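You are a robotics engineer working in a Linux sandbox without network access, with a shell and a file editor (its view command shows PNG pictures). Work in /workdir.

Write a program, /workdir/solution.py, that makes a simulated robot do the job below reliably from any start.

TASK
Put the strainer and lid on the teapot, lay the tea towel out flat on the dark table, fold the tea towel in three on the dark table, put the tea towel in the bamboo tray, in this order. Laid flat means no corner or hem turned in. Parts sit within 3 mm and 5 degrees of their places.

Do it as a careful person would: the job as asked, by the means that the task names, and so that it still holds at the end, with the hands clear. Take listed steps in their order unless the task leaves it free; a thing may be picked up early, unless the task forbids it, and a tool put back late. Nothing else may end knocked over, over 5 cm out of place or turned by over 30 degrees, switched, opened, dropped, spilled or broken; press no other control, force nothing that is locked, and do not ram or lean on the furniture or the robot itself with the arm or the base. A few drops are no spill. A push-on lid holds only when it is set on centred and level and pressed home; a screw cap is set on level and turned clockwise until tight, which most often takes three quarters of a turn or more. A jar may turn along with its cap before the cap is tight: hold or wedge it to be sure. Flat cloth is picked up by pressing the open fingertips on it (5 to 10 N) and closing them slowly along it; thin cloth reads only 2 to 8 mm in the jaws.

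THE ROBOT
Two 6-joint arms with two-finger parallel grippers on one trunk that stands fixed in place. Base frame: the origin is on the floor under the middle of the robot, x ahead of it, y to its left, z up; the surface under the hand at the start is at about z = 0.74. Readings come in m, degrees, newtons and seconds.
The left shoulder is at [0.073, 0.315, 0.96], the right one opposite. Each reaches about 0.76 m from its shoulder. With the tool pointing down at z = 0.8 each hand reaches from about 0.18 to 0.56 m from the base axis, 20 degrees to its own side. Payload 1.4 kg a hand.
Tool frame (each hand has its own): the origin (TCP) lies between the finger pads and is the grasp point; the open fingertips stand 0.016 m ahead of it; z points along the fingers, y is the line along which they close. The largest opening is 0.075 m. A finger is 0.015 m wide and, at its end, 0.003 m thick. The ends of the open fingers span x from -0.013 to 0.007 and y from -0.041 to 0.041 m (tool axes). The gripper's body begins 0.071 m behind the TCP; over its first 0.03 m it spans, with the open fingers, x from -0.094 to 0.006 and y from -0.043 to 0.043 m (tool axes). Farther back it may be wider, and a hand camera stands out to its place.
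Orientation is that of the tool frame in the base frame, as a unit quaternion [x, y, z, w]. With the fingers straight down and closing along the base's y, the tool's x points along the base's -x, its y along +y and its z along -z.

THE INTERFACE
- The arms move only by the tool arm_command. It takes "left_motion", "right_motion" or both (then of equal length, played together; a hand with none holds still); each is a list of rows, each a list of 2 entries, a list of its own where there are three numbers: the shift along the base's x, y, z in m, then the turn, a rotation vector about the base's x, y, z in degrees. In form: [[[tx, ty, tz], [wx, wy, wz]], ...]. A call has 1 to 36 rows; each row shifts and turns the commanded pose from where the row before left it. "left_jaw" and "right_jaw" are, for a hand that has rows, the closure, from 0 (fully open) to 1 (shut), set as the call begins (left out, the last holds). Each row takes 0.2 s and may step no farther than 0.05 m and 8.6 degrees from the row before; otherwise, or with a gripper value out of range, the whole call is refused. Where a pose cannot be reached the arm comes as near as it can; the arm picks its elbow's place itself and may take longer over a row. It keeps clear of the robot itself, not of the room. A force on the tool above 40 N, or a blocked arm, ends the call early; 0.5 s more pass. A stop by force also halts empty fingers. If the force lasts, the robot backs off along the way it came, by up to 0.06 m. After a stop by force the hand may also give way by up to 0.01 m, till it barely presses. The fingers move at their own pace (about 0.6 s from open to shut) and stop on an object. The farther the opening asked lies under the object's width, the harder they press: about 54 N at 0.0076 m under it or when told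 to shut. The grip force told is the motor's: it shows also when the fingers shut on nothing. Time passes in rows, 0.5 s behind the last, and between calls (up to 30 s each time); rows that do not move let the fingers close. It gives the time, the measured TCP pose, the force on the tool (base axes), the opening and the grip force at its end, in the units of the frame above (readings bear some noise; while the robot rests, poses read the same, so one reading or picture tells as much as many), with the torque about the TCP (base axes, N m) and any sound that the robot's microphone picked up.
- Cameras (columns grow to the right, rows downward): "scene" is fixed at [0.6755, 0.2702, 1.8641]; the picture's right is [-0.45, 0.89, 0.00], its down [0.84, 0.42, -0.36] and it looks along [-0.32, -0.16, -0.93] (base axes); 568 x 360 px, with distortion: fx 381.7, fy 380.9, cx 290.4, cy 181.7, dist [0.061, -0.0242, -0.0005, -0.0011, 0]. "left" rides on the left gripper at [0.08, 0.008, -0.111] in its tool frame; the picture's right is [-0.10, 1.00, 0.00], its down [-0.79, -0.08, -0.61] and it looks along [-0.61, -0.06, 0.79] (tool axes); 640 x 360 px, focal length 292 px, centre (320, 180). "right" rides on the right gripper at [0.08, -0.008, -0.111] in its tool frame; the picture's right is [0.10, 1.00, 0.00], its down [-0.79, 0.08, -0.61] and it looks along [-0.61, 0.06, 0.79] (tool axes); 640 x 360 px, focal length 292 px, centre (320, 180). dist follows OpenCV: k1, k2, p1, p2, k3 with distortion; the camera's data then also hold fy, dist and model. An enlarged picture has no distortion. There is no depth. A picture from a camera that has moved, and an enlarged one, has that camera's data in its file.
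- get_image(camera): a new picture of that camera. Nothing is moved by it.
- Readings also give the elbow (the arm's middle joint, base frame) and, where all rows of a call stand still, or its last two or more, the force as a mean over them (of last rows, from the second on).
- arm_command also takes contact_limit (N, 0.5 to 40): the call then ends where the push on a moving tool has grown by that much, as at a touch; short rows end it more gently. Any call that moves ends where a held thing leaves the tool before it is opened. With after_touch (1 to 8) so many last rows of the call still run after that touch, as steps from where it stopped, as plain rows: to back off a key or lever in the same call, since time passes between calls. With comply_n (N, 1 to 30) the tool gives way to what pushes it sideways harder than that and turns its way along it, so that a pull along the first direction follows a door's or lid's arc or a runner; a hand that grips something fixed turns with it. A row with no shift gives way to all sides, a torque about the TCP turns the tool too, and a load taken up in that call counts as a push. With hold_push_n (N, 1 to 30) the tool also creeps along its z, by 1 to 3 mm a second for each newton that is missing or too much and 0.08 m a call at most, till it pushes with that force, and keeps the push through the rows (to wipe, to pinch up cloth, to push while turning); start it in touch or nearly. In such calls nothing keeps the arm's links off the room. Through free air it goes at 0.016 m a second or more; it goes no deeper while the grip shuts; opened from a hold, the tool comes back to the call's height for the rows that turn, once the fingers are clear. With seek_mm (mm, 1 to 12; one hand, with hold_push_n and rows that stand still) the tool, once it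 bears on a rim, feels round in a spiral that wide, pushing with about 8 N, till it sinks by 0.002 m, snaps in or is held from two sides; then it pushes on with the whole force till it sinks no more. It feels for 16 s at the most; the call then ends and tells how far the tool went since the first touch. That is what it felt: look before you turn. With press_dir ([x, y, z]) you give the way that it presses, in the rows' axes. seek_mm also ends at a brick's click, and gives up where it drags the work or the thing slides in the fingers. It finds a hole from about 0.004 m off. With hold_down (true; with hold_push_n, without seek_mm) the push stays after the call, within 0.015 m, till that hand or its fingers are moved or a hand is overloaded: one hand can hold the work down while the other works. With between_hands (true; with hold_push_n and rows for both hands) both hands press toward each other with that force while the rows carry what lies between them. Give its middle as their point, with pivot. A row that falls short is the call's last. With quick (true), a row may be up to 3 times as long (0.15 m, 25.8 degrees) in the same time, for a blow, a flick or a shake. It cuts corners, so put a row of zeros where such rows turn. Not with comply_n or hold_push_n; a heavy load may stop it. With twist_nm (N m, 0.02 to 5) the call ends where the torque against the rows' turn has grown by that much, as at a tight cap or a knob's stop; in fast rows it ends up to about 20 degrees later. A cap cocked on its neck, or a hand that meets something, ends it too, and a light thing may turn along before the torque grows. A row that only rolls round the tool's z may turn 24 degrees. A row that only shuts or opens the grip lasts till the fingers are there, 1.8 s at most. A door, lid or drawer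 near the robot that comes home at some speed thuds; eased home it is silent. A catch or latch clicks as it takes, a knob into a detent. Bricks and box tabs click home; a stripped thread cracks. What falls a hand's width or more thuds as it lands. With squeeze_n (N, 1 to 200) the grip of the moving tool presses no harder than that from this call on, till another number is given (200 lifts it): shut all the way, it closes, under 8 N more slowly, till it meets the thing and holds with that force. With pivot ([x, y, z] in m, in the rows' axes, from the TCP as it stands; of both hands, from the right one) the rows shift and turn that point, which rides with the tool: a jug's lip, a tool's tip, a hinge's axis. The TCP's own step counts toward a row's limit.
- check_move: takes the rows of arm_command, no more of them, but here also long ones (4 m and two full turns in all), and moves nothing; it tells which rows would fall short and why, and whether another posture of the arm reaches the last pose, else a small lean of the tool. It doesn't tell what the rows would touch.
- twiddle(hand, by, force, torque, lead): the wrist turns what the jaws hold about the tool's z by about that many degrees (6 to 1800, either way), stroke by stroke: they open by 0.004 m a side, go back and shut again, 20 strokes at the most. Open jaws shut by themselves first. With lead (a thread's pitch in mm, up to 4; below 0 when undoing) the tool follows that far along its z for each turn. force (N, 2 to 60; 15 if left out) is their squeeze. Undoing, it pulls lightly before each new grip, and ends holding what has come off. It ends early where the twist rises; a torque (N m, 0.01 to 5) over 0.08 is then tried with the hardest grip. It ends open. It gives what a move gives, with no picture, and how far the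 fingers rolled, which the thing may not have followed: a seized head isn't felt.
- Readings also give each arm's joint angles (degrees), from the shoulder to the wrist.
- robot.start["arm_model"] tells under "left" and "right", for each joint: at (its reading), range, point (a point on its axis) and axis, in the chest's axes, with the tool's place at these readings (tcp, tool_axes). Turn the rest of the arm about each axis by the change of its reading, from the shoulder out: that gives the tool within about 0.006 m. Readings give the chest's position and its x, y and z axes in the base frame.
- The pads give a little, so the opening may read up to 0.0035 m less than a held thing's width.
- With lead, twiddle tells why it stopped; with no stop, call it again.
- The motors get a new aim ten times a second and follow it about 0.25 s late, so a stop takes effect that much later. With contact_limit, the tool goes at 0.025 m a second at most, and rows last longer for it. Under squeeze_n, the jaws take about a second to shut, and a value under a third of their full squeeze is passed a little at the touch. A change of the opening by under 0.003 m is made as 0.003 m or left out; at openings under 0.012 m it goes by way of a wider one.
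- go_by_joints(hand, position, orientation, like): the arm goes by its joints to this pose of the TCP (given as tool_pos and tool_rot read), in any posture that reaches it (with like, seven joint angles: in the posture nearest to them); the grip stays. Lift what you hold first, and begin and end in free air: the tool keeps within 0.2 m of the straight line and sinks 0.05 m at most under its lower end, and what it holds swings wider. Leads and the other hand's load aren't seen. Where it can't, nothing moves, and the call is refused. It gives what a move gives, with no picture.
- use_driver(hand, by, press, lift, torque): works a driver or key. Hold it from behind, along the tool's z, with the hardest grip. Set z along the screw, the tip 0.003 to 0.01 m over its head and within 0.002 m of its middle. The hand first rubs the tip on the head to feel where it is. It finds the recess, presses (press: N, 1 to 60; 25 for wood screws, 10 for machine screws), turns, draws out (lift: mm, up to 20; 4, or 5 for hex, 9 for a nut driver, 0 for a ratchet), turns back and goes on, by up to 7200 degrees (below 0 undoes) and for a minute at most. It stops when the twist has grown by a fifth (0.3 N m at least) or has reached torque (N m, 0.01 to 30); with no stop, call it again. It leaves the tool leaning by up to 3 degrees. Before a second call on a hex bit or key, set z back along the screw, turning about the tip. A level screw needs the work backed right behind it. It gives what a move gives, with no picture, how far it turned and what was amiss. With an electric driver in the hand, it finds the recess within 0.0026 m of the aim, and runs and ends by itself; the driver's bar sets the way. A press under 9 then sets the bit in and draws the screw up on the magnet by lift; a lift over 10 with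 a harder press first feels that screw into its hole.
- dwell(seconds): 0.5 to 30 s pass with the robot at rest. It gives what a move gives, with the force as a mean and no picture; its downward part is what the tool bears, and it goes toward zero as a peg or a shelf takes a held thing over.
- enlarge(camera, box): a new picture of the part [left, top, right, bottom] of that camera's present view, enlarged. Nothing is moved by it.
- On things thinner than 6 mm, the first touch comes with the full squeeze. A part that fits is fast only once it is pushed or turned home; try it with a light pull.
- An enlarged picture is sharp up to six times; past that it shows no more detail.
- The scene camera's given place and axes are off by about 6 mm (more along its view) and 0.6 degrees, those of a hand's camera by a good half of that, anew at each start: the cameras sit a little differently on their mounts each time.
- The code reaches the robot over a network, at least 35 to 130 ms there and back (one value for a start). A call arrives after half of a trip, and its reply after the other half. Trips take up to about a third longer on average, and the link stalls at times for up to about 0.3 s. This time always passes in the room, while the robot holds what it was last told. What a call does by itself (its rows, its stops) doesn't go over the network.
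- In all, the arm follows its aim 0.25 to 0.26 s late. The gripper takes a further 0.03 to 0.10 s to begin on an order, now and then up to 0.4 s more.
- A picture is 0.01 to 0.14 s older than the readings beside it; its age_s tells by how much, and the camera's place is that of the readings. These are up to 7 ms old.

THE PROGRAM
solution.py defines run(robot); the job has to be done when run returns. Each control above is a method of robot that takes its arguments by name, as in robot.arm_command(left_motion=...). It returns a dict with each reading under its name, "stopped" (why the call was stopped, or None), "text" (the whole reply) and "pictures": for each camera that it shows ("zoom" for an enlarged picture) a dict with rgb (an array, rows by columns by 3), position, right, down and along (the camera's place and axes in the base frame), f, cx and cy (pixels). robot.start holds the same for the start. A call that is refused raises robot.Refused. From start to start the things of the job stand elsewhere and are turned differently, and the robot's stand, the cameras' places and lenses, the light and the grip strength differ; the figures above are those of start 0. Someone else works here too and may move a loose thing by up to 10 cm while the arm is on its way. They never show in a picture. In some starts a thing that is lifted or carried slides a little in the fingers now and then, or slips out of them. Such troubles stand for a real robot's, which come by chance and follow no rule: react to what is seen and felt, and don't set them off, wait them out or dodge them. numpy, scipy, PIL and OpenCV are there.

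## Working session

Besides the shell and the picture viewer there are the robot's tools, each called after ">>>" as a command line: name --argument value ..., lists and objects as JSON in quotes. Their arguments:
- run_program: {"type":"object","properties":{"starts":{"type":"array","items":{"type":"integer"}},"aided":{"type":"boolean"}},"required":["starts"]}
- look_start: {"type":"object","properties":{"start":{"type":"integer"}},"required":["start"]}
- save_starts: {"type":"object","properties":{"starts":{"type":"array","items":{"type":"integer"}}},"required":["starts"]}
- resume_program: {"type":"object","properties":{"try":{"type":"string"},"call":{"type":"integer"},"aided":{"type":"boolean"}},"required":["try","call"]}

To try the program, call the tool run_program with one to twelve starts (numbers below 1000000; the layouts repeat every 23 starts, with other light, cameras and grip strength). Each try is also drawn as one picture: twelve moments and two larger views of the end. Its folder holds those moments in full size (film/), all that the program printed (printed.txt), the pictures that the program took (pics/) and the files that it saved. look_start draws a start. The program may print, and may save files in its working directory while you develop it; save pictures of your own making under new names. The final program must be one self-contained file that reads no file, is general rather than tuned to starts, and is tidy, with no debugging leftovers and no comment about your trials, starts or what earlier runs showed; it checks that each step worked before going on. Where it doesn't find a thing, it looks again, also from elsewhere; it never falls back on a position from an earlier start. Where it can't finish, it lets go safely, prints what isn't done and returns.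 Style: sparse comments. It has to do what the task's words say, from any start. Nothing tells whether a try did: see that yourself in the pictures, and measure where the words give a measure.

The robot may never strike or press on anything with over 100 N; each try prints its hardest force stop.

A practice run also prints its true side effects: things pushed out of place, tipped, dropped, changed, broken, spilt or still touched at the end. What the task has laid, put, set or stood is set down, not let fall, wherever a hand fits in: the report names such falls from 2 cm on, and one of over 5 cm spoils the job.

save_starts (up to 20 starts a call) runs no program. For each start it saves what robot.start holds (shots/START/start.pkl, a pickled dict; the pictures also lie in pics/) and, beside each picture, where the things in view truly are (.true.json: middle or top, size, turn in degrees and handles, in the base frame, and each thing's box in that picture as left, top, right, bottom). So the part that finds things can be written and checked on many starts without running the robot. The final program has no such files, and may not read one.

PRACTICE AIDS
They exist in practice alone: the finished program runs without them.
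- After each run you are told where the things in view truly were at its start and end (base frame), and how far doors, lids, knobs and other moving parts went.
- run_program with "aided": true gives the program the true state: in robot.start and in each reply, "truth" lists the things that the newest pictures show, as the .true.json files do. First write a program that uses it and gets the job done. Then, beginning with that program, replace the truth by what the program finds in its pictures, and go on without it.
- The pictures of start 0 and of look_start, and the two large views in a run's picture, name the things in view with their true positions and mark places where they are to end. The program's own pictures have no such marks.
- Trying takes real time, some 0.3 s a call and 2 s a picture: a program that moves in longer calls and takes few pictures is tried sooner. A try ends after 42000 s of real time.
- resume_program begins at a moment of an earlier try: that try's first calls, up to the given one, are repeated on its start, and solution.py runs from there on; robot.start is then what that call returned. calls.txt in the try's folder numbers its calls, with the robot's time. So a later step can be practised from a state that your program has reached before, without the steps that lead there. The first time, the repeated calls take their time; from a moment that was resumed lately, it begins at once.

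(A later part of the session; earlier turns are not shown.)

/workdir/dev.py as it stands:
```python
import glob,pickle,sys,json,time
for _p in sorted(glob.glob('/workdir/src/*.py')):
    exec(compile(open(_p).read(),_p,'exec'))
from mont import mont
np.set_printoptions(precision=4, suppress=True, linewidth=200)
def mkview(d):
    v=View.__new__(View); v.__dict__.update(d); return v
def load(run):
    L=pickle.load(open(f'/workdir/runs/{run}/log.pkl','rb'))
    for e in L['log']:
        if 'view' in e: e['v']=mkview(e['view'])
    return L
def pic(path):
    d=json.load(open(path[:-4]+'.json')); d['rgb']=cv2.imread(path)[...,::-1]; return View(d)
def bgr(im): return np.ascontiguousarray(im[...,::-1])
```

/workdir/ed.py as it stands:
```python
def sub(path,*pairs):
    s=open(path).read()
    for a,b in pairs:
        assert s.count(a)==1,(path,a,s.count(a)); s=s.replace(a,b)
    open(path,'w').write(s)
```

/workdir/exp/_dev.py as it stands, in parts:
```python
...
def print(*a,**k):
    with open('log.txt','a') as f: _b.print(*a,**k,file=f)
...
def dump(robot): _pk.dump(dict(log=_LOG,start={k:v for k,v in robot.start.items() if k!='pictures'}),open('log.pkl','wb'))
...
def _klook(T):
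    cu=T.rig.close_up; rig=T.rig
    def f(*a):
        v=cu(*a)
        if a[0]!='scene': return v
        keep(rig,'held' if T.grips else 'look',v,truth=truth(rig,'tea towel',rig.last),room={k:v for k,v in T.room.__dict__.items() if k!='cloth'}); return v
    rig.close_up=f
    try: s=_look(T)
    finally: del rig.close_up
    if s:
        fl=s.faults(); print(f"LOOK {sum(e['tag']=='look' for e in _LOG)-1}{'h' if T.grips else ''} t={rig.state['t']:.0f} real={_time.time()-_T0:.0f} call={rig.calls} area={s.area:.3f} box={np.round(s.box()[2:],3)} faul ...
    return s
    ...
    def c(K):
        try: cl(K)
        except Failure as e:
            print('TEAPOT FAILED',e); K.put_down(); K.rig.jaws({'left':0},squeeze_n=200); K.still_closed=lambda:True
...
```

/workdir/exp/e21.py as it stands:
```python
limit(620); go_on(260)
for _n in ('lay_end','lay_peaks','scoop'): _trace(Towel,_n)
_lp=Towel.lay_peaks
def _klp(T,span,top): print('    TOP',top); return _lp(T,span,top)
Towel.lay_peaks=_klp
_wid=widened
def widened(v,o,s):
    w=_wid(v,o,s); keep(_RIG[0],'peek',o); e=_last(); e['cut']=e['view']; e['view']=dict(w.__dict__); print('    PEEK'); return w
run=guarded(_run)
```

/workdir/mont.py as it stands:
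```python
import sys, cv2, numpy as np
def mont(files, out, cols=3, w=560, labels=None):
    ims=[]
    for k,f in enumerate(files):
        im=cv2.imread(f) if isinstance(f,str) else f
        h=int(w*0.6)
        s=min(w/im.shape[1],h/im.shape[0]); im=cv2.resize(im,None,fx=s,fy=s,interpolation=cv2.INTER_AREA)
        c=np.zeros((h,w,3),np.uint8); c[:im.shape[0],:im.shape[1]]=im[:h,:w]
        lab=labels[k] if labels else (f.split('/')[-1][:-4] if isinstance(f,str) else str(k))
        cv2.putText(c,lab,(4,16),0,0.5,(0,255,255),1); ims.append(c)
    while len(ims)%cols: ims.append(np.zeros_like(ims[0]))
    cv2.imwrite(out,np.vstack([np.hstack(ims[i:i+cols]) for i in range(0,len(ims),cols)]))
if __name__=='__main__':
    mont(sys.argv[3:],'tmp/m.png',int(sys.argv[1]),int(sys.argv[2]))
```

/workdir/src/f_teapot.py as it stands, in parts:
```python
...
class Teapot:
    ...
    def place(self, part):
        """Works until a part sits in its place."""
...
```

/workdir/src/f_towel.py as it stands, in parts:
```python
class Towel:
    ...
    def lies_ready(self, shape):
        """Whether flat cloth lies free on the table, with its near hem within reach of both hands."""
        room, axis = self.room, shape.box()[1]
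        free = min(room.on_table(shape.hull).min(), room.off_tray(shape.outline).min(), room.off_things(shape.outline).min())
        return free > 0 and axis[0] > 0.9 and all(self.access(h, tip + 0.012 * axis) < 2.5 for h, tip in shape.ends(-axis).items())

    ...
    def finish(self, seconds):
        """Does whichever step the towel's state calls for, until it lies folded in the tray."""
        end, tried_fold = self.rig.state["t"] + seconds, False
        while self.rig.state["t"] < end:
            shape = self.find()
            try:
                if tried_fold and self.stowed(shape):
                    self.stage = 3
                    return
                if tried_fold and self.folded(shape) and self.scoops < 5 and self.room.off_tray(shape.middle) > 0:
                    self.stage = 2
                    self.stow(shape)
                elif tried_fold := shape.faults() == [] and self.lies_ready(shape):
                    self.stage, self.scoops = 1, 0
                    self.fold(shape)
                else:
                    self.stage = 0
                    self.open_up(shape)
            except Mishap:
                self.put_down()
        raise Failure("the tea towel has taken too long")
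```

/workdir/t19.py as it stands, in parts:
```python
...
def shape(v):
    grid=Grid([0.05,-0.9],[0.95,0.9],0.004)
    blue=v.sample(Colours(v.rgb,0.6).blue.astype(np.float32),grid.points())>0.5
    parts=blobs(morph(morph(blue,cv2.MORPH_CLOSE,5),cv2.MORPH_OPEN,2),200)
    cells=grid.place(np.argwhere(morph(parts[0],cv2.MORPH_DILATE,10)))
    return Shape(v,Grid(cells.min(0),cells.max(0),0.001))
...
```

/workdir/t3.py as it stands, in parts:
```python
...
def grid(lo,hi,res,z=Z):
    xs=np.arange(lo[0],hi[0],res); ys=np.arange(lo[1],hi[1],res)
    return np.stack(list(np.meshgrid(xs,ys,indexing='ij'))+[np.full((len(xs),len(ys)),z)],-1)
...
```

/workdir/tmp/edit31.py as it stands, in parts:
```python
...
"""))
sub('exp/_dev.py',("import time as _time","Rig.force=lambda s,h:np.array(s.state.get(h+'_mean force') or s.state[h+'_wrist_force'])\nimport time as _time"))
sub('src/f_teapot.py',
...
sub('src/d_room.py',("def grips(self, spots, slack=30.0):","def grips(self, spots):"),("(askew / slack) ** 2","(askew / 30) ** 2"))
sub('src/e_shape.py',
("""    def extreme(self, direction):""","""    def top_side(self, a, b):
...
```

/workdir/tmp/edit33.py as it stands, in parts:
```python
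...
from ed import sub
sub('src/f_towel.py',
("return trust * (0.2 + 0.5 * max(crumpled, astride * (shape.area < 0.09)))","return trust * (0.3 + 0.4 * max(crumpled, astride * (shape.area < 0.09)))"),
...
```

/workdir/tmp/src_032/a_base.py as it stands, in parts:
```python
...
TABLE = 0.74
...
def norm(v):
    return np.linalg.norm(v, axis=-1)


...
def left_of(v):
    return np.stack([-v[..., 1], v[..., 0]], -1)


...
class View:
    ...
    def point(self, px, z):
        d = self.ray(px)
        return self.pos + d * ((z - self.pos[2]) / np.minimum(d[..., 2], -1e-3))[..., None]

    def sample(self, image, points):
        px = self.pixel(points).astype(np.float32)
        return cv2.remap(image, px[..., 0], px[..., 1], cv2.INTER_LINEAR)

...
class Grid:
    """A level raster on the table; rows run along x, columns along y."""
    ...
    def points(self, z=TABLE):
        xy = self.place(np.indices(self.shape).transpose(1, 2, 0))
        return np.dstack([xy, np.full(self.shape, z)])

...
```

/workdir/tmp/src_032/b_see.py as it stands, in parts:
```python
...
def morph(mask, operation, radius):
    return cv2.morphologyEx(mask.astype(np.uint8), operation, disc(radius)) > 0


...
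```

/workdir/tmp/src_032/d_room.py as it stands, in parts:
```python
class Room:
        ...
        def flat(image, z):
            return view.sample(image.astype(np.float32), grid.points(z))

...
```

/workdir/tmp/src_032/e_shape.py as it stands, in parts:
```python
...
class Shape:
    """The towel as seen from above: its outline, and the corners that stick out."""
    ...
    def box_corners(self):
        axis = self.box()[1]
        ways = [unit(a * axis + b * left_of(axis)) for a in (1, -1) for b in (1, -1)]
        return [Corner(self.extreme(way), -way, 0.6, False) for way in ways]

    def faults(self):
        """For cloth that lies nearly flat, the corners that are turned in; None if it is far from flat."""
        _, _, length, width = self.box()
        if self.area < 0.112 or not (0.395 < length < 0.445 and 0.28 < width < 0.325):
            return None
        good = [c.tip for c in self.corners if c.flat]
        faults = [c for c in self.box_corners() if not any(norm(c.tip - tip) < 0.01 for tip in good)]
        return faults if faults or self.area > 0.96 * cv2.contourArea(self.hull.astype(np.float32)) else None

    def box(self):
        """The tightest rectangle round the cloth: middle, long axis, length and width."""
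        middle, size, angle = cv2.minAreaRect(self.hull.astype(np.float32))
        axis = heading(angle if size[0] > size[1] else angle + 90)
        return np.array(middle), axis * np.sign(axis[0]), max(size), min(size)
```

View /workdir/tmp/m.png

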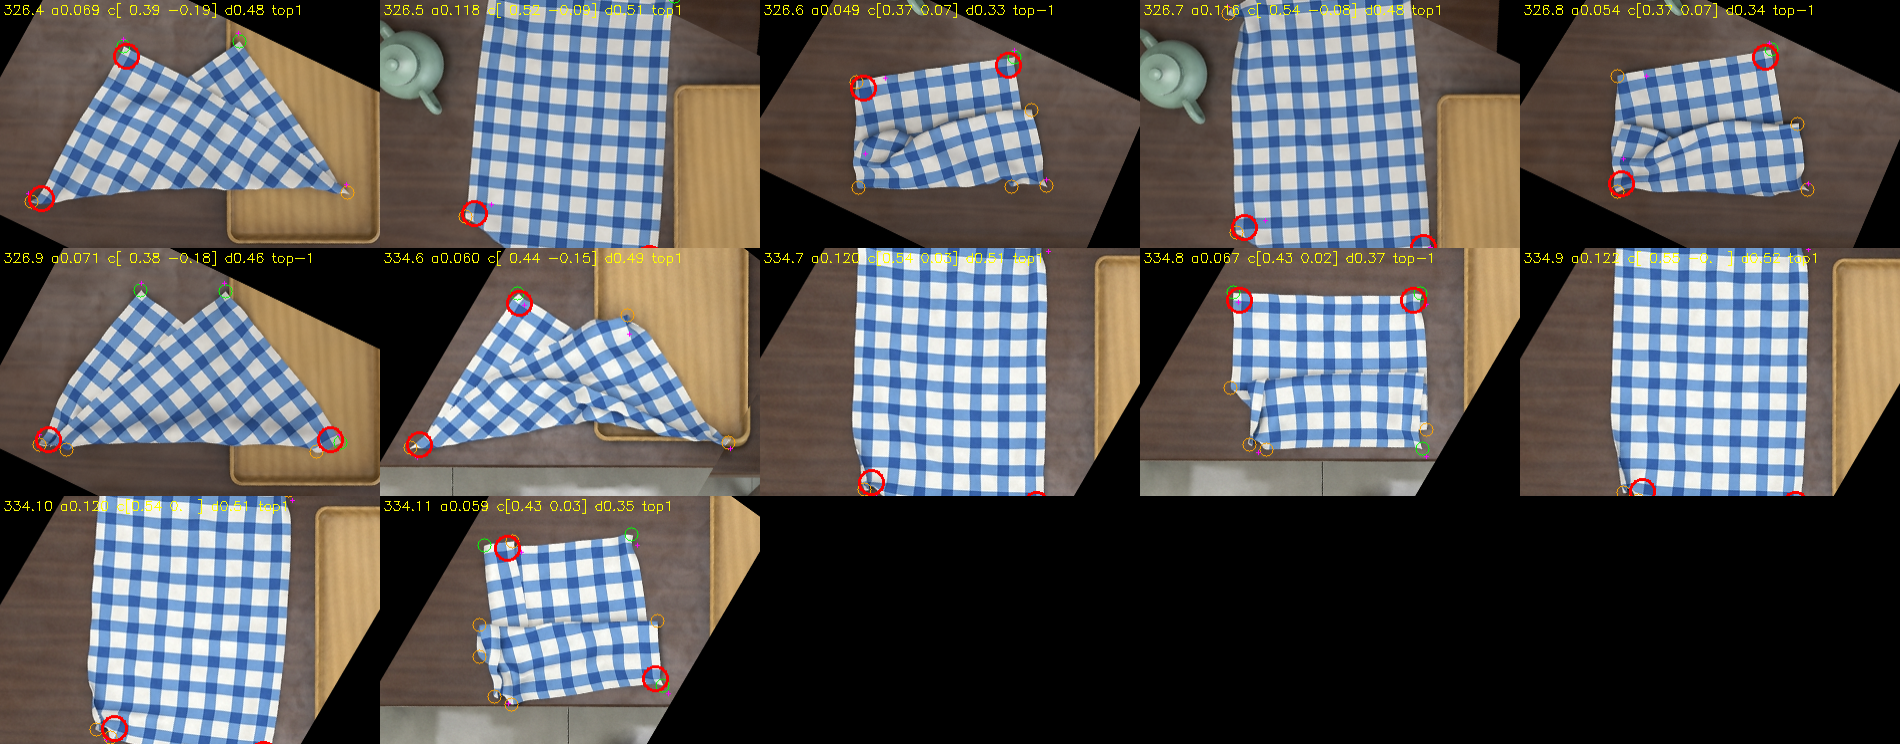

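```bash
cd /workdir; cat > t87.py <<'E'
# near-flat looks: dark squares at the outline
from dev import *
import os
out=[]
for d in sorted(glob.glob('runs/02[0-2]_start*')+glob.glob('runs/03*_start*')):
    run=os.path.basename(d)
    if not os.path.exists(d+'/log.pkl'): continue
    for i,e in enumerate([e for e in load(run)['log'] if e['tag']=='look']):
        t=e['truth']
        if not t or t['lies_open']<.88: continue
        out.append(dict(name=run[1:3]+':'+run[9:]+f'.{i}',view=e['view'],truth=t,did=e.get('did',''),room=e['room']))
pickle.dump(out,open('tmp/flats.pkl','wb')); print(len(out))
E
python3 t87.py
cat > t88.py <<'E'
from dev import *
F=pickle.load(open('tmp/flats.pkl','rb')); rows=[]
for e in F:
    v=mkview(e['view']); c=v.point(np.array(v.rgb.shape[1::-1])/2,TABLE)[:2]; S=Shape(v,Grid(c-.33,c+.33,.001))
    depth=cv2.distanceTransform(S.mask.astype(np.uint8),cv2.DIST_L2,5)
    dark=(S.dye>.8)&S.mask&(depth<6)
    n=cv2.boxFilter(dark.astype(np.float32),-1,(25,25),normalize=False)
    p=S.grid.place(np.array(np.unravel_index(n.argmax(),n.shape)))
    m,ax,l,w=S.box(); bc=[m+a*l/2*ax+b*w/2*left_of(ax) for a in(1,-1) for b in(1,-1)]; gaps=[norm(S.outline-q).min() for q in bc]
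    if n.max()<1: p=bc[np.argmax(gaps)]
    fl=S.faults()
    G=Grid(p-.05,p+.05,.1/150); im=cv2.resize(np.ascontiguousarray(bgr(v.sample(v.rgb,G.points(0.743)))[::-1,::-1]),(150,150))
    cv2.putText(im,f"{e['name']} {e['truth']['lies_open']}",(2,12),0,0.42,(0,255,255),1)
    cv2.putText(im,f"n{n.max():.0f} g{max(gaps)*1000:.0f} f{'-' if fl is None else len(fl)}",(2,144),0,0.5,(0,0,255),2)
    rows.append((n.max(),im,e['name'],S.area,l,w,S.area/cv2.contourArea(S.hull.astype(np.float32))))
rows.sort(key=lambda r:r[0]); ims=[r[1] for r in rows]; C=12
cv2.imwrite('tmp/m.png',np.vstack([np.hstack((ims[i:i+C]+[0*ims[0]]*C)[:C]) for i in range(0,len(ims),C)]))
print(' '.join('%s:%.3f/%.3f/%.3f/%.2f'%r[2:] for r in rows if r[0]<45))
E
python3 t88.py
```

```text
76
20:256.6:0.117/0.418/0.302/0.97 20:261.4:0.120/0.422/0.300/0.98 20:272.6:0.121/0.416/0.297/0.99 21:291.4:0.109/0.402/0.298/0.98 22:299.7:0.122/0.422/0.298/0.98 22:301.5:0.120/0.417/0.299/0.98 22:306.6:0.123/0.420/0.300/0.98 22:320.6:0.120/0.419/0.297/0.98 31:322.6:0.121/0.419/0.302/0.98 31:323.2:0.118/0.422/0.308/0.96 31:323.6:0.121/0.416/0.299/0.98 31:325.7:0.122/0.424/0.301/0.98 31:328.6:0.120/0.416/0.298/0.98 31:335.5:0.121/0.420/0.299/0.98 31:335.9:0.123/0.419/0.302/0.98 31:342.4:0.119/0.410/0.300/0.98 31:343.9:0.117/0.406/0.308/0.96 32:322.3:0.123/0.425/0.302/0.98 32:323.9:0.120/0.417/0.298/0.98 32:325.5:0.122/0.420/0.302/0.98 32:325.7:0.123/0.419/0.304/0.98 32:325.9:0.123/0.421/0.303/0.99 32:325.11:0.123/0.420/0.304/0.99 32:325.13:0.122/0.419/0.303/0.99 32:326.12:0.121/0.422/0.299/0.98 32:351.3:0.119/0.417/0.296/0.99 32:351.7:0.120/0.414/0.298/0.98 32:351.8:0.117/0.410/0.299/0.98 32:353.3:0.122/0.419/0.298/0.99 32:356.3:0.121/0.415/0.301/0.98 32:365.14:0.125/0.434/0.311/0.95 32:366.5:0.120/0.416/0.298/0.98 32:366.9:0.120/0.416/0.299/0.98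 32:351.5:0.120/0.414/0.298/0.98 21:296.6:0.109/0.400/0.294/0.97 22:311.2:0.114/0.403/0.305/0.96 32:325.3:0.119/0.418/0.301/0.98 31:335.7:0.123/0.422/0.302/0.99 32:326.5:0.118/0.415/0.299/0.98 22:318.8:0.118/0.413/0.300/0.98 32:334.10:0.120/0.424/0.302/0.98 32:334.9:0.122/0.425/0.300/0.98 32:334.7:0.120/0.426/0.300/0.98 20:265.10:0.117/0.419/0.301/0.96 31:326.8:0.118/0.414/0.301/0.98 32:337.6:0.122/0.420/0.301/0.98 20:265.9:0.118/0.414/0.304/0.97 21:284.4:0.118/0.422/0.300/0.97 31:326.7:0.118/0.413/0.298/0.99 22:318.6:0.111/0.419/0.298/0.98 20:262.7:0.109/0.416/0.292/0.98 21:288.8:0.110/0.401/0.298/0.95 32:326.7:0.116/0.418/0.298/0.98 20:262.10:0.119/0.416/0.295/0.99
```

View /workdir/tmp/m.png

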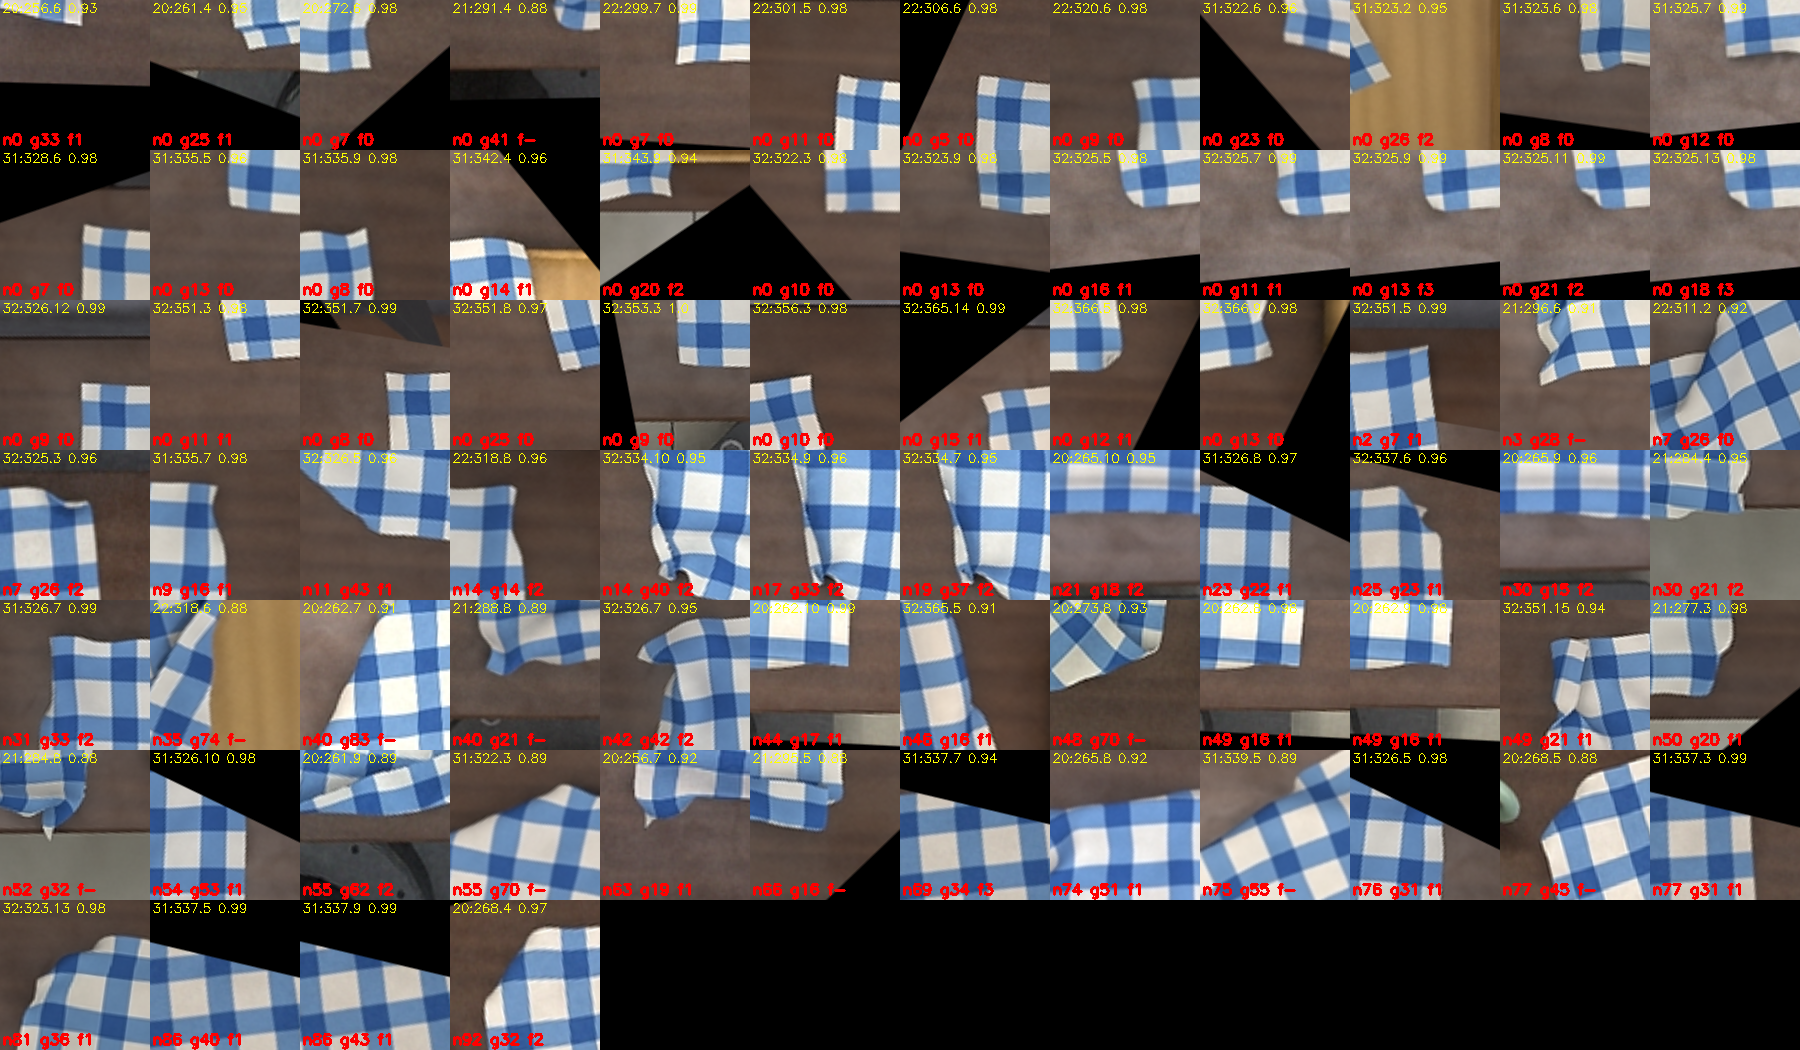

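```bash
cd /workdir; python3 - <<'E'
from ed import sub
sub('src/e_shape.py',
('''    def faults(self):
        """For cloth that lies nearly flat, the corners that are turned in; None if it is far from flat."""
        _, _, length, width = self.box()
        if self.area < 0.112 or not (0.395 < length < 0.445 and 0.28 < width < 0.325):
            return None
        good = [c.tip for c in self.corners if c.flat]
        faults = [c for c in self.box_corners() if not any(norm(c.tip - tip) < 0.01 for tip in good)]
        return faults if faults or self.area > 0.96 * cv2.contourArea(self.hull.astype(np.float32)) else None
''','''    def flat(self):
        """Whether the cloth has its full size and its pale border all round, with no dark square at a turned-in edge."""
        middle, axis, length, width = self.box()
        full = max(0.114, 0.965 * cv2.contourArea(self.hull.astype(np.float32)))
        if self.area < full or not (0.4 < length < 0.445 and 0.28 < width < 0.325):
            return False
        dark = (self.dye > 0.8) & self.mask & ~morph(self.mask, cv2.MORPH_ERODE, 5)
        if cv2.boxFilter(dark.astype(np.float32), -1, (25, 25), normalize=False).max() > 5:
            return False
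        tips = [middle + a * length / 2 * axis + b * width / 2 * left_of(axis) for a in (1, -1) for b in (1, -1)]
        return all(norm(self.outline - p).min() < 0.022 or any(c.flat and norm(c.tip - p) < 0.035 for c in self.corners) for p in tips)
'''))
sub('src/f_towel.py',("shape.faults() == [] and","shape.flat() and"))
sub('exp/_dev.py',("fl=s.faults();","fl=s.flat();"),("faults={fl and len(fl)}\",'ready' if fl is not None and T.lies_ready(s)","flat={fl}\",'ready' if s.area>.11 and T.lies_ready(s)"))
E
grep -n "faults" *.py src/*.py exp/_*.py exp/e21.py | cut -c1-100 | head
cat > t89.py <<'E'
from dev import *
F=pickle.load(open('tmp/flats.pkl','rb')); y=[];n=[]
for e in F:
    v=mkview(e['view']); c=v.point(np.array(v.rgb.shape[1::-1])/2,TABLE)[:2]; S=Shape(v,Grid(c-.33,c+.33,.001))
    (y if S.flat() else n).append(f"{e['name']}({e['truth']['lies_open']})")
print('YES',*y); print('NO',*[k for k in n if float(k.split('(')[1][:-1])>=.96])
E
python3 t89.py
for s in 323 326 334 365 337 362 356; do echo == $s; grep "STOP" runs/032_start$s/moves.txt | sed 's/; the commanded.*//; s/(the reading.*//' | cut -c1-330; done
```

```text
solution.py:973:Corner = collections.namedtuple("Corner", "tip inward trust flat layer", defaults=[0
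solution.py:1118:    def faults(self):
solution.py:1124:        faults = [c for c in self.box_corners() if not any(norm(c.tip - tip) < 0.01
solution.py:1125:        return faults if faults or self.area > 0.96 * cv2.contourArea(self.hull.ast
solution.py:1968:                elif tried_fold := shape.faults() == [] and self.lies_ready(shape):
solution.py:2054:        fl=s.faults(); print(f"LOOK {sum(e['tag']=='look' for e in _LOG)-1}{'h' if 
t19.py:13:            s=shape(e['v']); f=s.faults(); c=np.array(e['truth']['own_corners'])
t34.py:36:    g['Shape'].faults=lambda s:[] if s.area>.12 else None; g['Towel'].lies_ready=lambda T,
t34.py:38:    r,i=seq.pop(0); v=load(r)['log'][i]['v']; t=time.time(); s=g['Shape'](v,Grid([.15,-.65
t41.py:11:        if not float(os.environ.get('LO',0))<sh.area<float(os.environ.get('HI',1)) or sh.f
YES 20:272.6(0.98) 22:299.7(0.99) 22:301.5(0.98) 22:306.6(0.98) 22:320.6(0.98) 31:322.6(0.96) 31:323.6(0.98) 31:325.7(0.99) 31:328.6(0.98) 31:335.5(0.96) 31:335.9(0.98) 31:342.4(0.96) 32:322.3(0.98) 32:323.9(0.98) 32:325.5(0.98) 32:325.7(0.99) 32:325.9(0.99) 32:325.11(0.99) 32:325.13(0.98) 32:326.12(0.99) 32:351.3(0.98) 32:351.5(0.99) 32:351.7(0.99) 32:351.8(0.97) 32:353.3(1.0) 32:356.3(0.98) 32:366.5(0.98) 32:366.9(0.98)
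NO 20:262.8(0.98) 20:262.9(0.98) 20:262.10(0.99) 20:265.9(0.96) 20:268.4(0.97) 21:277.3(0.98) 22:318.8(0.96) 31:326.5(0.98) 31:326.7(0.99) 31:326.8(0.97) 31:326.10(0.98) 31:335.7(0.98) 31:337.3(0.99) 31:337.5(0.99) 31:337.9(0.99) 32:323.13(0.98) 32:325.3(0.96) 32:326.5(0.96) 32:334.9(0.96) 32:337.6(0.96) 32:365.14(0.99)
== 323
127 t=188 n=19 | l tip=[0.367 0.034 1.037] lag=[ -84.  -10. -275.] z=[ 0.6 -0.3 -0.7] F=[-0.  1. -1.] w=2.7/60 | r tip=[ 0.371 -0.187  1.043] lag=[ -95.    6. -270.] z=[ 0.7  0.3 -0.7] F=[-0. -1. -0.] w=0.0/46 STOP stopped in row 8 (right hand): the held thing left the tool
237 t=404 n=9 | l tip=[0.286 0.046 0.753] lag=[ -8.   7. -29.] z=[ 0.  -0.2 -1. ] F=[ 1. -0. -1.] w=37.4/0 | r tip=[ 0.512 -0.083  0.758] lag=[-18.  -9. -46.] z=[ 0.2  0.1 -1. ] F=[ 5.  3. -2.] w=37.6/0 STOP stopped in row 4 (right hand): the force on the tool passed its limit at 41 N 
== 326
117 t=157 n=14 | l tip=[0.323 0.028 0.963] lag=[ 49.  16. 217.] z=[ 0.3 -0.1 -0.9] F=[-0. -1.  0.] w=2.0/57 | r tip=[ 0.432 -0.152  0.965] lag=[-81. -46. 213.] z=[ 0.4  0.2 -0.9] F=[ 0. -0. -0.] w=0.0/29 STOP stopped in row 8 (right hand): the held thing left the tool
== 334
100 t=131 n=15 | l tip=[0.588 0.328 0.795] lag=[-191. -123.  382.] z=[ 0.2  0.3 -0.9] F=[0. 1. 1.] w=2.1/56 | r tip=[0.387 0.027 0.792] lag=[   4. -173.  379.] z=[ 0.   0.1 -1. ] F=[0. 0. 0.] w=0.8/0 STOP stopped in row 4 (right hand): the held thing left the tool
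137 t=205 n=12 | l tip=[0.34  0.084 0.762] lag=[-14.   5. -14.] z=[ 0.  0. -1.] F=[ 0. -1. -1.] w=2.9/38 | r tip=[ 0.342 -0.356  0.767] lag=[-17.  -3. -19.] z=[ 0.1  0.  -1. ] F=[-1.  1. -0.] w=2.2/56 STOP stopped in row 12 (right hand): the force on the tool passed its limit at 52 N 
152 t=236 n=1 | l tip=[0.402 0.144 1.18 ] lag=[-2.  1. -5.] z=[ 0.6 -0.4 -0.7] F=[-1.  1. -2.] w=0.0/43 | r tip=[ 0.405 -0.139  1.177] lag=[ 2. -5. -3.] z=[ 0.7  0.4 -0.6] F=[2. 2. 0.] w=2.1/56 STOP stopped in row 1 (left hand): the held thing left the tool
252 t=440 n=2 | r tip=[ 0.34  -0.128  0.744] lag=[-10. -10. -19.] z=[ 0.3  0.3 -0.9] F=[-1. -2. 18.] w=0.0/0 STOP stopped in row 1 (right hand): the force on the tool passed its limit at 40 N 
263 t=457 n=2 | l tip=[0.394 0.112 0.747] lag=[-29.  13. -25.] z=[ 0.4 -0.2 -0.9] F=[-3.  2. 19.] w=7.7/0 | r tip=[ 0.339 -0.107  0.744] lag=[-14. -11. -21.] z=[ 0.3  0.2 -0.9] F=[-3. -2. 19.] w=1.4/56 STOP stopped in row 1 (left hand): the force on the tool passed its limit at 53 N 
== 365
113 t=153 n=1 | l tip=[ 0.382 -0.059  1.172] lag=[ 2.  2. -1.] z=[ 0.6 -0.6 -0.5] F=[-1. -0. -0.] w=2.2/57 | r tip=[ 0.418 -0.364  1.177] lag=[ 0. -1. -2.] z=[ 0.7  0.  -0.7] F=[-0.  0.  0.] w=0.0/44 STOP stopped in row 1 (right hand): the held thing left the tool
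132 t=186 n=10 | l tip=[0.597 0.389 0.771] lag=[-31.  -4. -63.] z=[ 0.4 -0.1 -0.9] F=[-14.  -3.   1.] w=37.8/0 | r tip=[ 0.572 -0.071  0.752] lag=[-18.  -8. -49.] z=[ 0.2  0.5 -0.9] F=[ 1. -0. -1.] w=37.2/0 STOP stopped in row 3 (left hand): the force on the tool passed its limit at 40 N 
140 t=204 n=2 | l tip=[0.591 0.376 0.75 ] lag=[1. 1. 6.] z=[ 0.5 -0.2 -0.8] F=[-0.  0.  1.] w=0.0/44 STOP stopped in row 2 (left hand): the held thing left the tool
186 t=300 n=1 | r tip=[ 0.336 -0.131  0.754] lag=[1. 1. 0.] z=[ 0. -0. -1.] F=[ 1. -1. -0.] w=0.0/44 STOP stopped in row 1 (right hand): the held thing left the tool
== 337
25 t=30 n=13 | l tip=[0.438 0.101 0.891] lag=[171. -35. -10.] z=[ 0.4 -0.3 -0.9] F=[-2.  0. -1.] w=8.1/0 STOP stopped in row 7 (left hand): the held thing left the tool
73 t=132 n=3 | l tip=[0.767 0.472 0.771] lag=[13.  5. 30.] z=[ 0.8 -0.1 -0.5] F=[-15.  -5.  -1.] w=44.8/0 STOP stopped in row 1 (left hand): the force on the tool passed its limit at 40 N 
162 t=318 n=2 | r tip=[ 0.503 -0.372  0.747] lag=[6. 1. 9.] z=[-0. -0. -1.] F=[-0. -0.  1.] w=0.0/14 STOP stopped in row 2 (right hand): the held thing left the tool
274 t=551 n=1 | l tip=[ 0.37  -0.052  1.173] lag=[-1.  4. -5.] z=[ 0.5 -0.7 -0.5] F=[ 2. -1.  1.] w=0.0/0 | r tip=[ 0.401 -0.341  1.155] lag=[ 4. -5. -2.] z=[ 0.7  0.3 -0.7] F=[-2.  2. -2.] w=2.2/51 STOP stopped in row 1 (left hand): the held thing left the tool
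== 362
216 t=381 n=12 | l tip=[0.315 0.087 0.757] lag=[-11.   1.  -9.] z=[ 0.  -0.2 -1. ] F=[-0. -0. -2.] w=2.3/45 | r tip=[ 0.316 -0.357  0.761] lag=[-12.  -1. -13.] z=[ 0.1  0.  -1. ] F=[-0.  1.  0.] w=3.2/45 STOP stopped in row 12 (right hand): the force on the tool passed its limit at 44 N 
== 356
92 t=96 n=19 | r tip=[ 0.399 -0.395  0.751] lag=[ -2. -10.  -3.] z=[ 0.1 -0.3 -0.9] F=[-2.  0.  0.] w=2.6/52 STOP stopped in row 19 (right hand): the force on the tool passed its limit at 54 N 
```

```bash
cd /workdir; f(){ awk -v a=$2 -v b=$3 '$1>=a && $1<=b' runs/032_start$1/moves.txt | sed 's/; the commanded.*//; s/(the reading.*//; s/z=\[[^]]*\]//g; s/  */ /g' | cut -c1-250; echo; }; f 334 147 153; f 365 108 114; f 337 269 275; f 323 122 128; f 326 114 118; f 334 97 101; f 365 138 141; f 365 183 187; f 337 160 163
```

```text
147 t=222 n=3 | l tip=[0.32 0.073 0.762] lag=[-2. 1. -1.] F=[ 4. -4. -1.] w=37.3/0 | r tip=[ 0.54 -0.046 0.761] lag=[-2. -1. 1.] F=[-5. -4. 3.] w=37.8/0 
148 t=224 n=8 | l tip=[0.318 0.073 0.743] lag=[ -8. 8. -19.] F=[ 1. -0. 15.] w=37.3/0 | r tip=[ 0.539 -0.045 0.743] lag=[-17. -10. -35.] F=[-5. -4. 13.] w=37.8/0 
149 t=230 n=2 | l tip=[0.309 0.075 0.742] lag=[ 0. 6. -18.] F=[-1. 0. 14.] w=5.4/12 | r tip=[ 0.535 -0.04 0.742] lag=[-13. -16. -35.] F=[-4. -1. 11.] w=2.1/56 
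150 t=234 n=13 | l tip=[0.401 0.109 1.174] lag=[ 3. -0. 6.] F=[-1. 0. -4.] w=4.5/6 | r tip=[ 0.407 -0.108 1.174] lag=[-3. -1. 6.] F=[-3. -1. -6.] w=2.1/56 
151 t=235 n=1 | l tip=[0.402 0.125 1.179] lag=[-1. 2. -5.] F=[ 2. -3. 3.] w=4.5/6 | r tip=[ 0.405 -0.122 1.176] lag=[ 2. -4. -2.] F=[-0. 2. 0.] w=2.1/56 
152 t=236 n=1 | l tip=[0.402 0.144 1.18 ] lag=[-2. 1. -5.] F=[-1. 1. -2.] w=0.0/43 | r tip=[ 0.405 -0.139 1.177] lag=[ 2. -5. -3.] F=[2. 2. 0.] w=2.1/56 STOP stopped in row 1 (left hand): the held thing left the tool
153 t=238 n=1 | l tip=[0.402 0.144 1.18 ] lag=[0. 0. 0.] F=[-0. -0. 0.] w=52.2/0 

108 t=139 n=3 | l tip=[ 0.275 -0.078 0.764] lag=[-0. 1. -3.] F=[-1. -0. 2.] w=37.2/0 | r tip=[ 0.489 -0.222 0.764] lag=[-2. -1. -3.] F=[ 1. -0. 2.] w=37.8/0 
109 t=141 n=7 | l tip=[ 0.276 -0.077 0.742] lag=[-10. 15. -25.] F=[-0. 0. 14.] w=36.9/0 | r tip=[ 0.488 -0.223 0.741] lag=[ -9. -2. -23.] F=[ 8. 1. 10.] w=37.8/0 
110 t=147 n=2 | l tip=[ 0.276 -0.079 0.742] lag=[-10. 17. -25.] F=[-2. 3. 13.] w=2.2/57 | r tip=[ 0.484 -0.224 0.741] lag=[ -5. -2. -24.] F=[-0. -0. 10.] w=3.1/11 
111 t=151 n=14 | l tip=[ 0.388 -0.093 1.17 ] lag=[-2. -1. 9.] F=[ 4. -4. 5.] w=2.2/57 | r tip=[ 0.414 -0.329 1.174] lag=[4. 1. 6.] F=[ 4. -0. 5.] w=1.9/4 
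112 t=152 n=1 | l tip=[ 0.385 -0.077 1.175] lag=[ 2. 2. -5.] F=[ 2. -5. 4.] w=2.2/58 | r tip=[ 0.416 -0.345 1.177] lag=[ 0. -2. -3.] F=[-3. 2. -4.] w=1.9/5 
113 t=153 n=1 | l tip=[ 0.382 -0.059 1.172] lag=[ 2. 2. -1.] F=[-1. -0. -0.] w=2.2/57 | r tip=[ 0.418 -0.364 1.177] lag=[ 0. -1. -2.] F=[-0. 0. 0.] w=0.0/44 STOP stopped in row 1 (right hand): the held thing left the tool
114 t=155 n=1 | r tip=[ 0.418 -0.364 1.176] lag=[-0. -0. 1.] F=[ 1. -0. 1.] w=52.4/0 

269 t=536 n=3 | l tip=[0.283 0.123 0.741] lag=[ -6. 6. -14.] F=[ 2. -2. 10.] w=37.0/0 !!left hand out of reach, approached as far as the arm can: row 1 (row 1: the arm would meet the robot's body; short by 0.006 m and 0.0 degrees)
270 t=537 n=2 | r tip=[ 0.302 -0.131 0.74 ] lag=[ -3. -4. -14.] F=[ 2. 1. 21.] w=37.5/0 
271 t=543 n=2 | l tip=[0.283 0.123 0.741] lag=[-0. 0. 0.] F=[-1. 1. 11.] w=2.4/14 | r tip=[ 0.3 -0.122 0.74 ] lag=[ -1. -12. -14.] F=[ 1. 1. 20.] w=2.2/50 
272 t=549 n=15 | l tip=[ 0.373 -0.083 1.166] lag=[ 4. -4. 14.] F=[ 2. -1. 1.] w=1.9/11 | r tip=[ 0.401 -0.309 1.155] lag=[ 7. 5. 24.] F=[4. 1. 2.] w=2.2/51 
273 t=550 n=1 | l tip=[ 0.371 -0.069 1.172] lag=[ 0. 3. -4.] F=[ 3. -5. 5.] w=1.9/12 | r tip=[ 0.4 -0.32 1.157] lag=[ 2. -8. -2.] F=[-4. 5. -8.] w=2.2/51 
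274 t=551 n=1 | l tip=[ 0.37 -0.052 1.173] lag=[-1. 4. -5.] F=[ 2. -1. 1.] w=0.0/0 | r tip=[ 0.401 -0.341 1.155] lag=[ 4. -5. -2.] F=[-2. 2. -2.] w=2.2/51 STOP stopped in row 1 (left hand): the held thing left the tool
275 t=552 n=1 | l tip=[ 0.37 -0.053 1.173] lag=[0. 1. 0.] F=[ 1. -1. 2.] w=52.1/0 

122 t=180 n=15 | l tip=[ 0.377 -0.032 1.169] lag=[ 2. 0. 10.] F=[ 2. 0. -0.] w=2.7/60 | r tip=[ 0.378 -0.206 1.176] lag=[ 2. -2. 3.] F=[2. 1. 5.] w=0.0/57 
123 t=180 n=1 | l tip=[ 0.376 -0.018 1.173] lag=[ 1. 3. -5.] F=[ 3. -4. 6.] w=2.7/60 | r tip=[ 0.378 -0.222 1.179] lag=[-0. -2. -2.] F=[3. 2. 5.] w=0.0/47 
124 t=181 n=1 | l tip=[ 0.372 -0.011 1.174] lag=[ 5. 14. -6.] F=[ 2. -7. 4.] w=2.7/59 | r tip=[ 0.377 -0.228 1.18 ] lag=[ 1. -13. -3.] F=[1. 6. 2.] w=0.0/47 
125 t=182 n=1 | l tip=[ 0.375 -0.014 1.176] lag=[ 3. 5. -7.] F=[-3. 4. -8.] w=2.7/60 | r tip=[ 0.377 -0.224 1.18 ] lag=[ 1. -6. -2.] F=[ 3. -0. 6.] w=0.0/47 
126 t=185 n=9 | l tip=[0.582 0.027 1.169] lag=[2. 3. 1.] F=[ 9. -6. 7.] w=2.7/60 | r tip=[ 0.584 -0.181 1.169] lag=[1. 2. 1.] F=[-4. 0. -4.] w=0.0/47 
127 t=188 n=19 | l tip=[0.367 0.034 1.037] lag=[ -84. -10. -275.] F=[-0. 1. -1.] w=2.7/60 | r tip=[ 0.371 -0.187 1.043] lag=[ -95. 6. -270.] F=[-0. -1. -0.] w=0.0/46 STOP stopped in row 8 (right hand): the held thing left the tool
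128 t=189 n=1 | r tip=[ 0.371 -0.187 1.043] lag=[ 0. -0. 0.] F=[ 0. -0. 0.] w=52.5/0 

114 t=150 n=3 | l tip=[0.284 0.019 0.761] lag=[-1. 1. -0.] F=[-1. 3. 1.] w=37.8/0 | r tip=[ 0.505 -0.116 0.763] lag=[-1. -0. -2.] F=[-13. -5. 1.] w=37.3/0 
115 t=152 n=7 | l tip=[0.282 0.022 0.739] lag=[ -5. 8. -17.] F=[ 2. 1. 13.] w=37.8/0 | r tip=[ 0.504 -0.115 0.738] lag=[-12. -6. -25.] F=[ 6. 2. 12.] w=37.2/0 
116 t=154 n=2 | l tip=[0.276 0.02 0.739] lag=[ -0. 10. -16.] F=[-0. -1. 12.] w=2.2/57 | r tip=[ 0.502 -0.11 0.738] lag=[-10. -11. -26.] F=[-1. 0. 10.] w=1.8/52 
117 t=157 n=14 | l tip=[0.323 0.028 0.963] lag=[ 49. 16. 217.] F=[-0. -1. 0.] w=2.0/57 | r tip=[ 0.432 -0.152 0.965] lag=[-81. -46. 213.] F=[ 0. -0. -0.] w=0.0/29 STOP stopped in row 8 (right hand): the held thing left the tool
118 t=158 n=1 | r tip=[ 0.432 -0.153 0.965] lag=[-0. 0. 0.] F=[0. 0. 1.] w=52.5/0 

97 t=120 n=3 | l tip=[0.599 0.326 0.768] lag=[-2. 0. -7.] F=[ 0. -0. 1.] w=37.0/0 | r tip=[0.394 0.026 0.764] lag=[-3. -1. -2.] F=[-1. -1. 2.] w=38.1/0 
98 t=122 n=8 | l tip=[0.6 0.326 0.746] lag=[-18. -1. -38.] F=[ 3. -0. 10.] w=37.1/0 | r tip=[0.39 0.028 0.742] lag=[ -5. -10. -26.] F=[ 6. 6. 12.] w=37.0/0 
99 t=128 n=2 | l tip=[0.59 0.33 0.745] lag=[ -8. -5. -37.] F=[-1. 0. 12.] w=2.1/56 | r tip=[0.391 0.027 0.742] lag=[ -6. -9. -26.] F=[-1. -1. 9.] w=1.9/7 
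100 t=131 n=15 | l tip=[0.588 0.328 0.795] lag=[-191. -123. 382.] F=[0. 1. 1.] w=2.1/56 | r tip=[0.387 0.027 0.792] lag=[ 4. -173. 379.] F=[0. 0. 0.] w=0.8/0 STOP stopped in row 4 (right hand): the held thing left the tool
101 t=132 n=1 | r tip=[0.385 0.025 0.79 ] lag=[2. 1. 1.] F=[ 2. 2. -0.] w=52.5/0 

138 t=196 n=7 | l tip=[0.593 0.381 0.743] lag=[-19. -0. -37.] F=[ 1. 0. 10.] w=45.3/0 
139 t=202 n=2 | l tip=[0.592 0.377 0.742] lag=[-18. 3. -37.] F=[-6. -1. 10.] w=1.5/2 
140 t=204 n=2 | l tip=[0.591 0.376 0.75 ] lag=[1. 1. 6.] F=[-0. 0. 1.] w=0.0/44 STOP stopped in row 2 (left hand): the held thing left the tool
141 t=206 n=11 | l tip=[0.585 0.39 0.765] lag=[-3. -1. -4.] F=[-9. 2. 2.] w=38.1/0 

183 t=296 n=18 | r tip=[ 0.338 -0.127 0.757] lag=[ 2. -1. 5.] F=[ 4. 3. -2.] w=37.5/0 
184 t=297 n=5 | r tip=[ 0.339 -0.127 0.74 ] lag=[ -8. -6. -16.] F=[ 3. 3. 10.] w=37.5/0 
185 t=299 n=2 | r tip=[ 0.337 -0.129 0.74 ] lag=[ -6. -3. -15.] F=[0. 1. 9.] w=0.0/44 
186 t=300 n=1 | r tip=[ 0.336 -0.131 0.754] lag=[1. 1. 0.] F=[ 1. -1. -0.] w=0.0/44 STOP stopped in row 1 (right hand): the held thing left the tool
187 t=302 n=3 | r tip=[ 0.336 -0.127 0.76 ] lag=[1. 0. 2.] F=[-1. -1. -0.] w=38.1/0 

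160 t=310 n=7 | l tip=[ 0.307 -0.094 0.739] lag=[ -3. 6. -25.] F=[ 4. -6. 10.] w=37.3/0 | r tip=[ 0.51 -0.371 0.742] lag=[ -7. 1. -26.] F=[ 7. 0. 10.] w=37.5/0 
161 t=316 n=2 | l tip=[ 0.308 -0.095 0.739] lag=[ -3. 7. -25.] F=[-1. 1. 9.] w=1.9/52 | r tip=[ 0.509 -0.372 0.742] lag=[ -7. 2. -26.] F=[-1. -0. 10.] w=0.0/14 
162 t=318 n=2 | r tip=[ 0.503 -0.372 0.747] lag=[6. 1. 9.] F=[-0. -0. 1.] w=0.0/14 STOP stopped in row 2 (right hand): the held thing left the tool
163 t=319 n=5 | r tip=[ 0.509 -0.372 0.758] lag=[1. 1. 3.] F=[ 6. -0. -1.] w=38.1/0 
```

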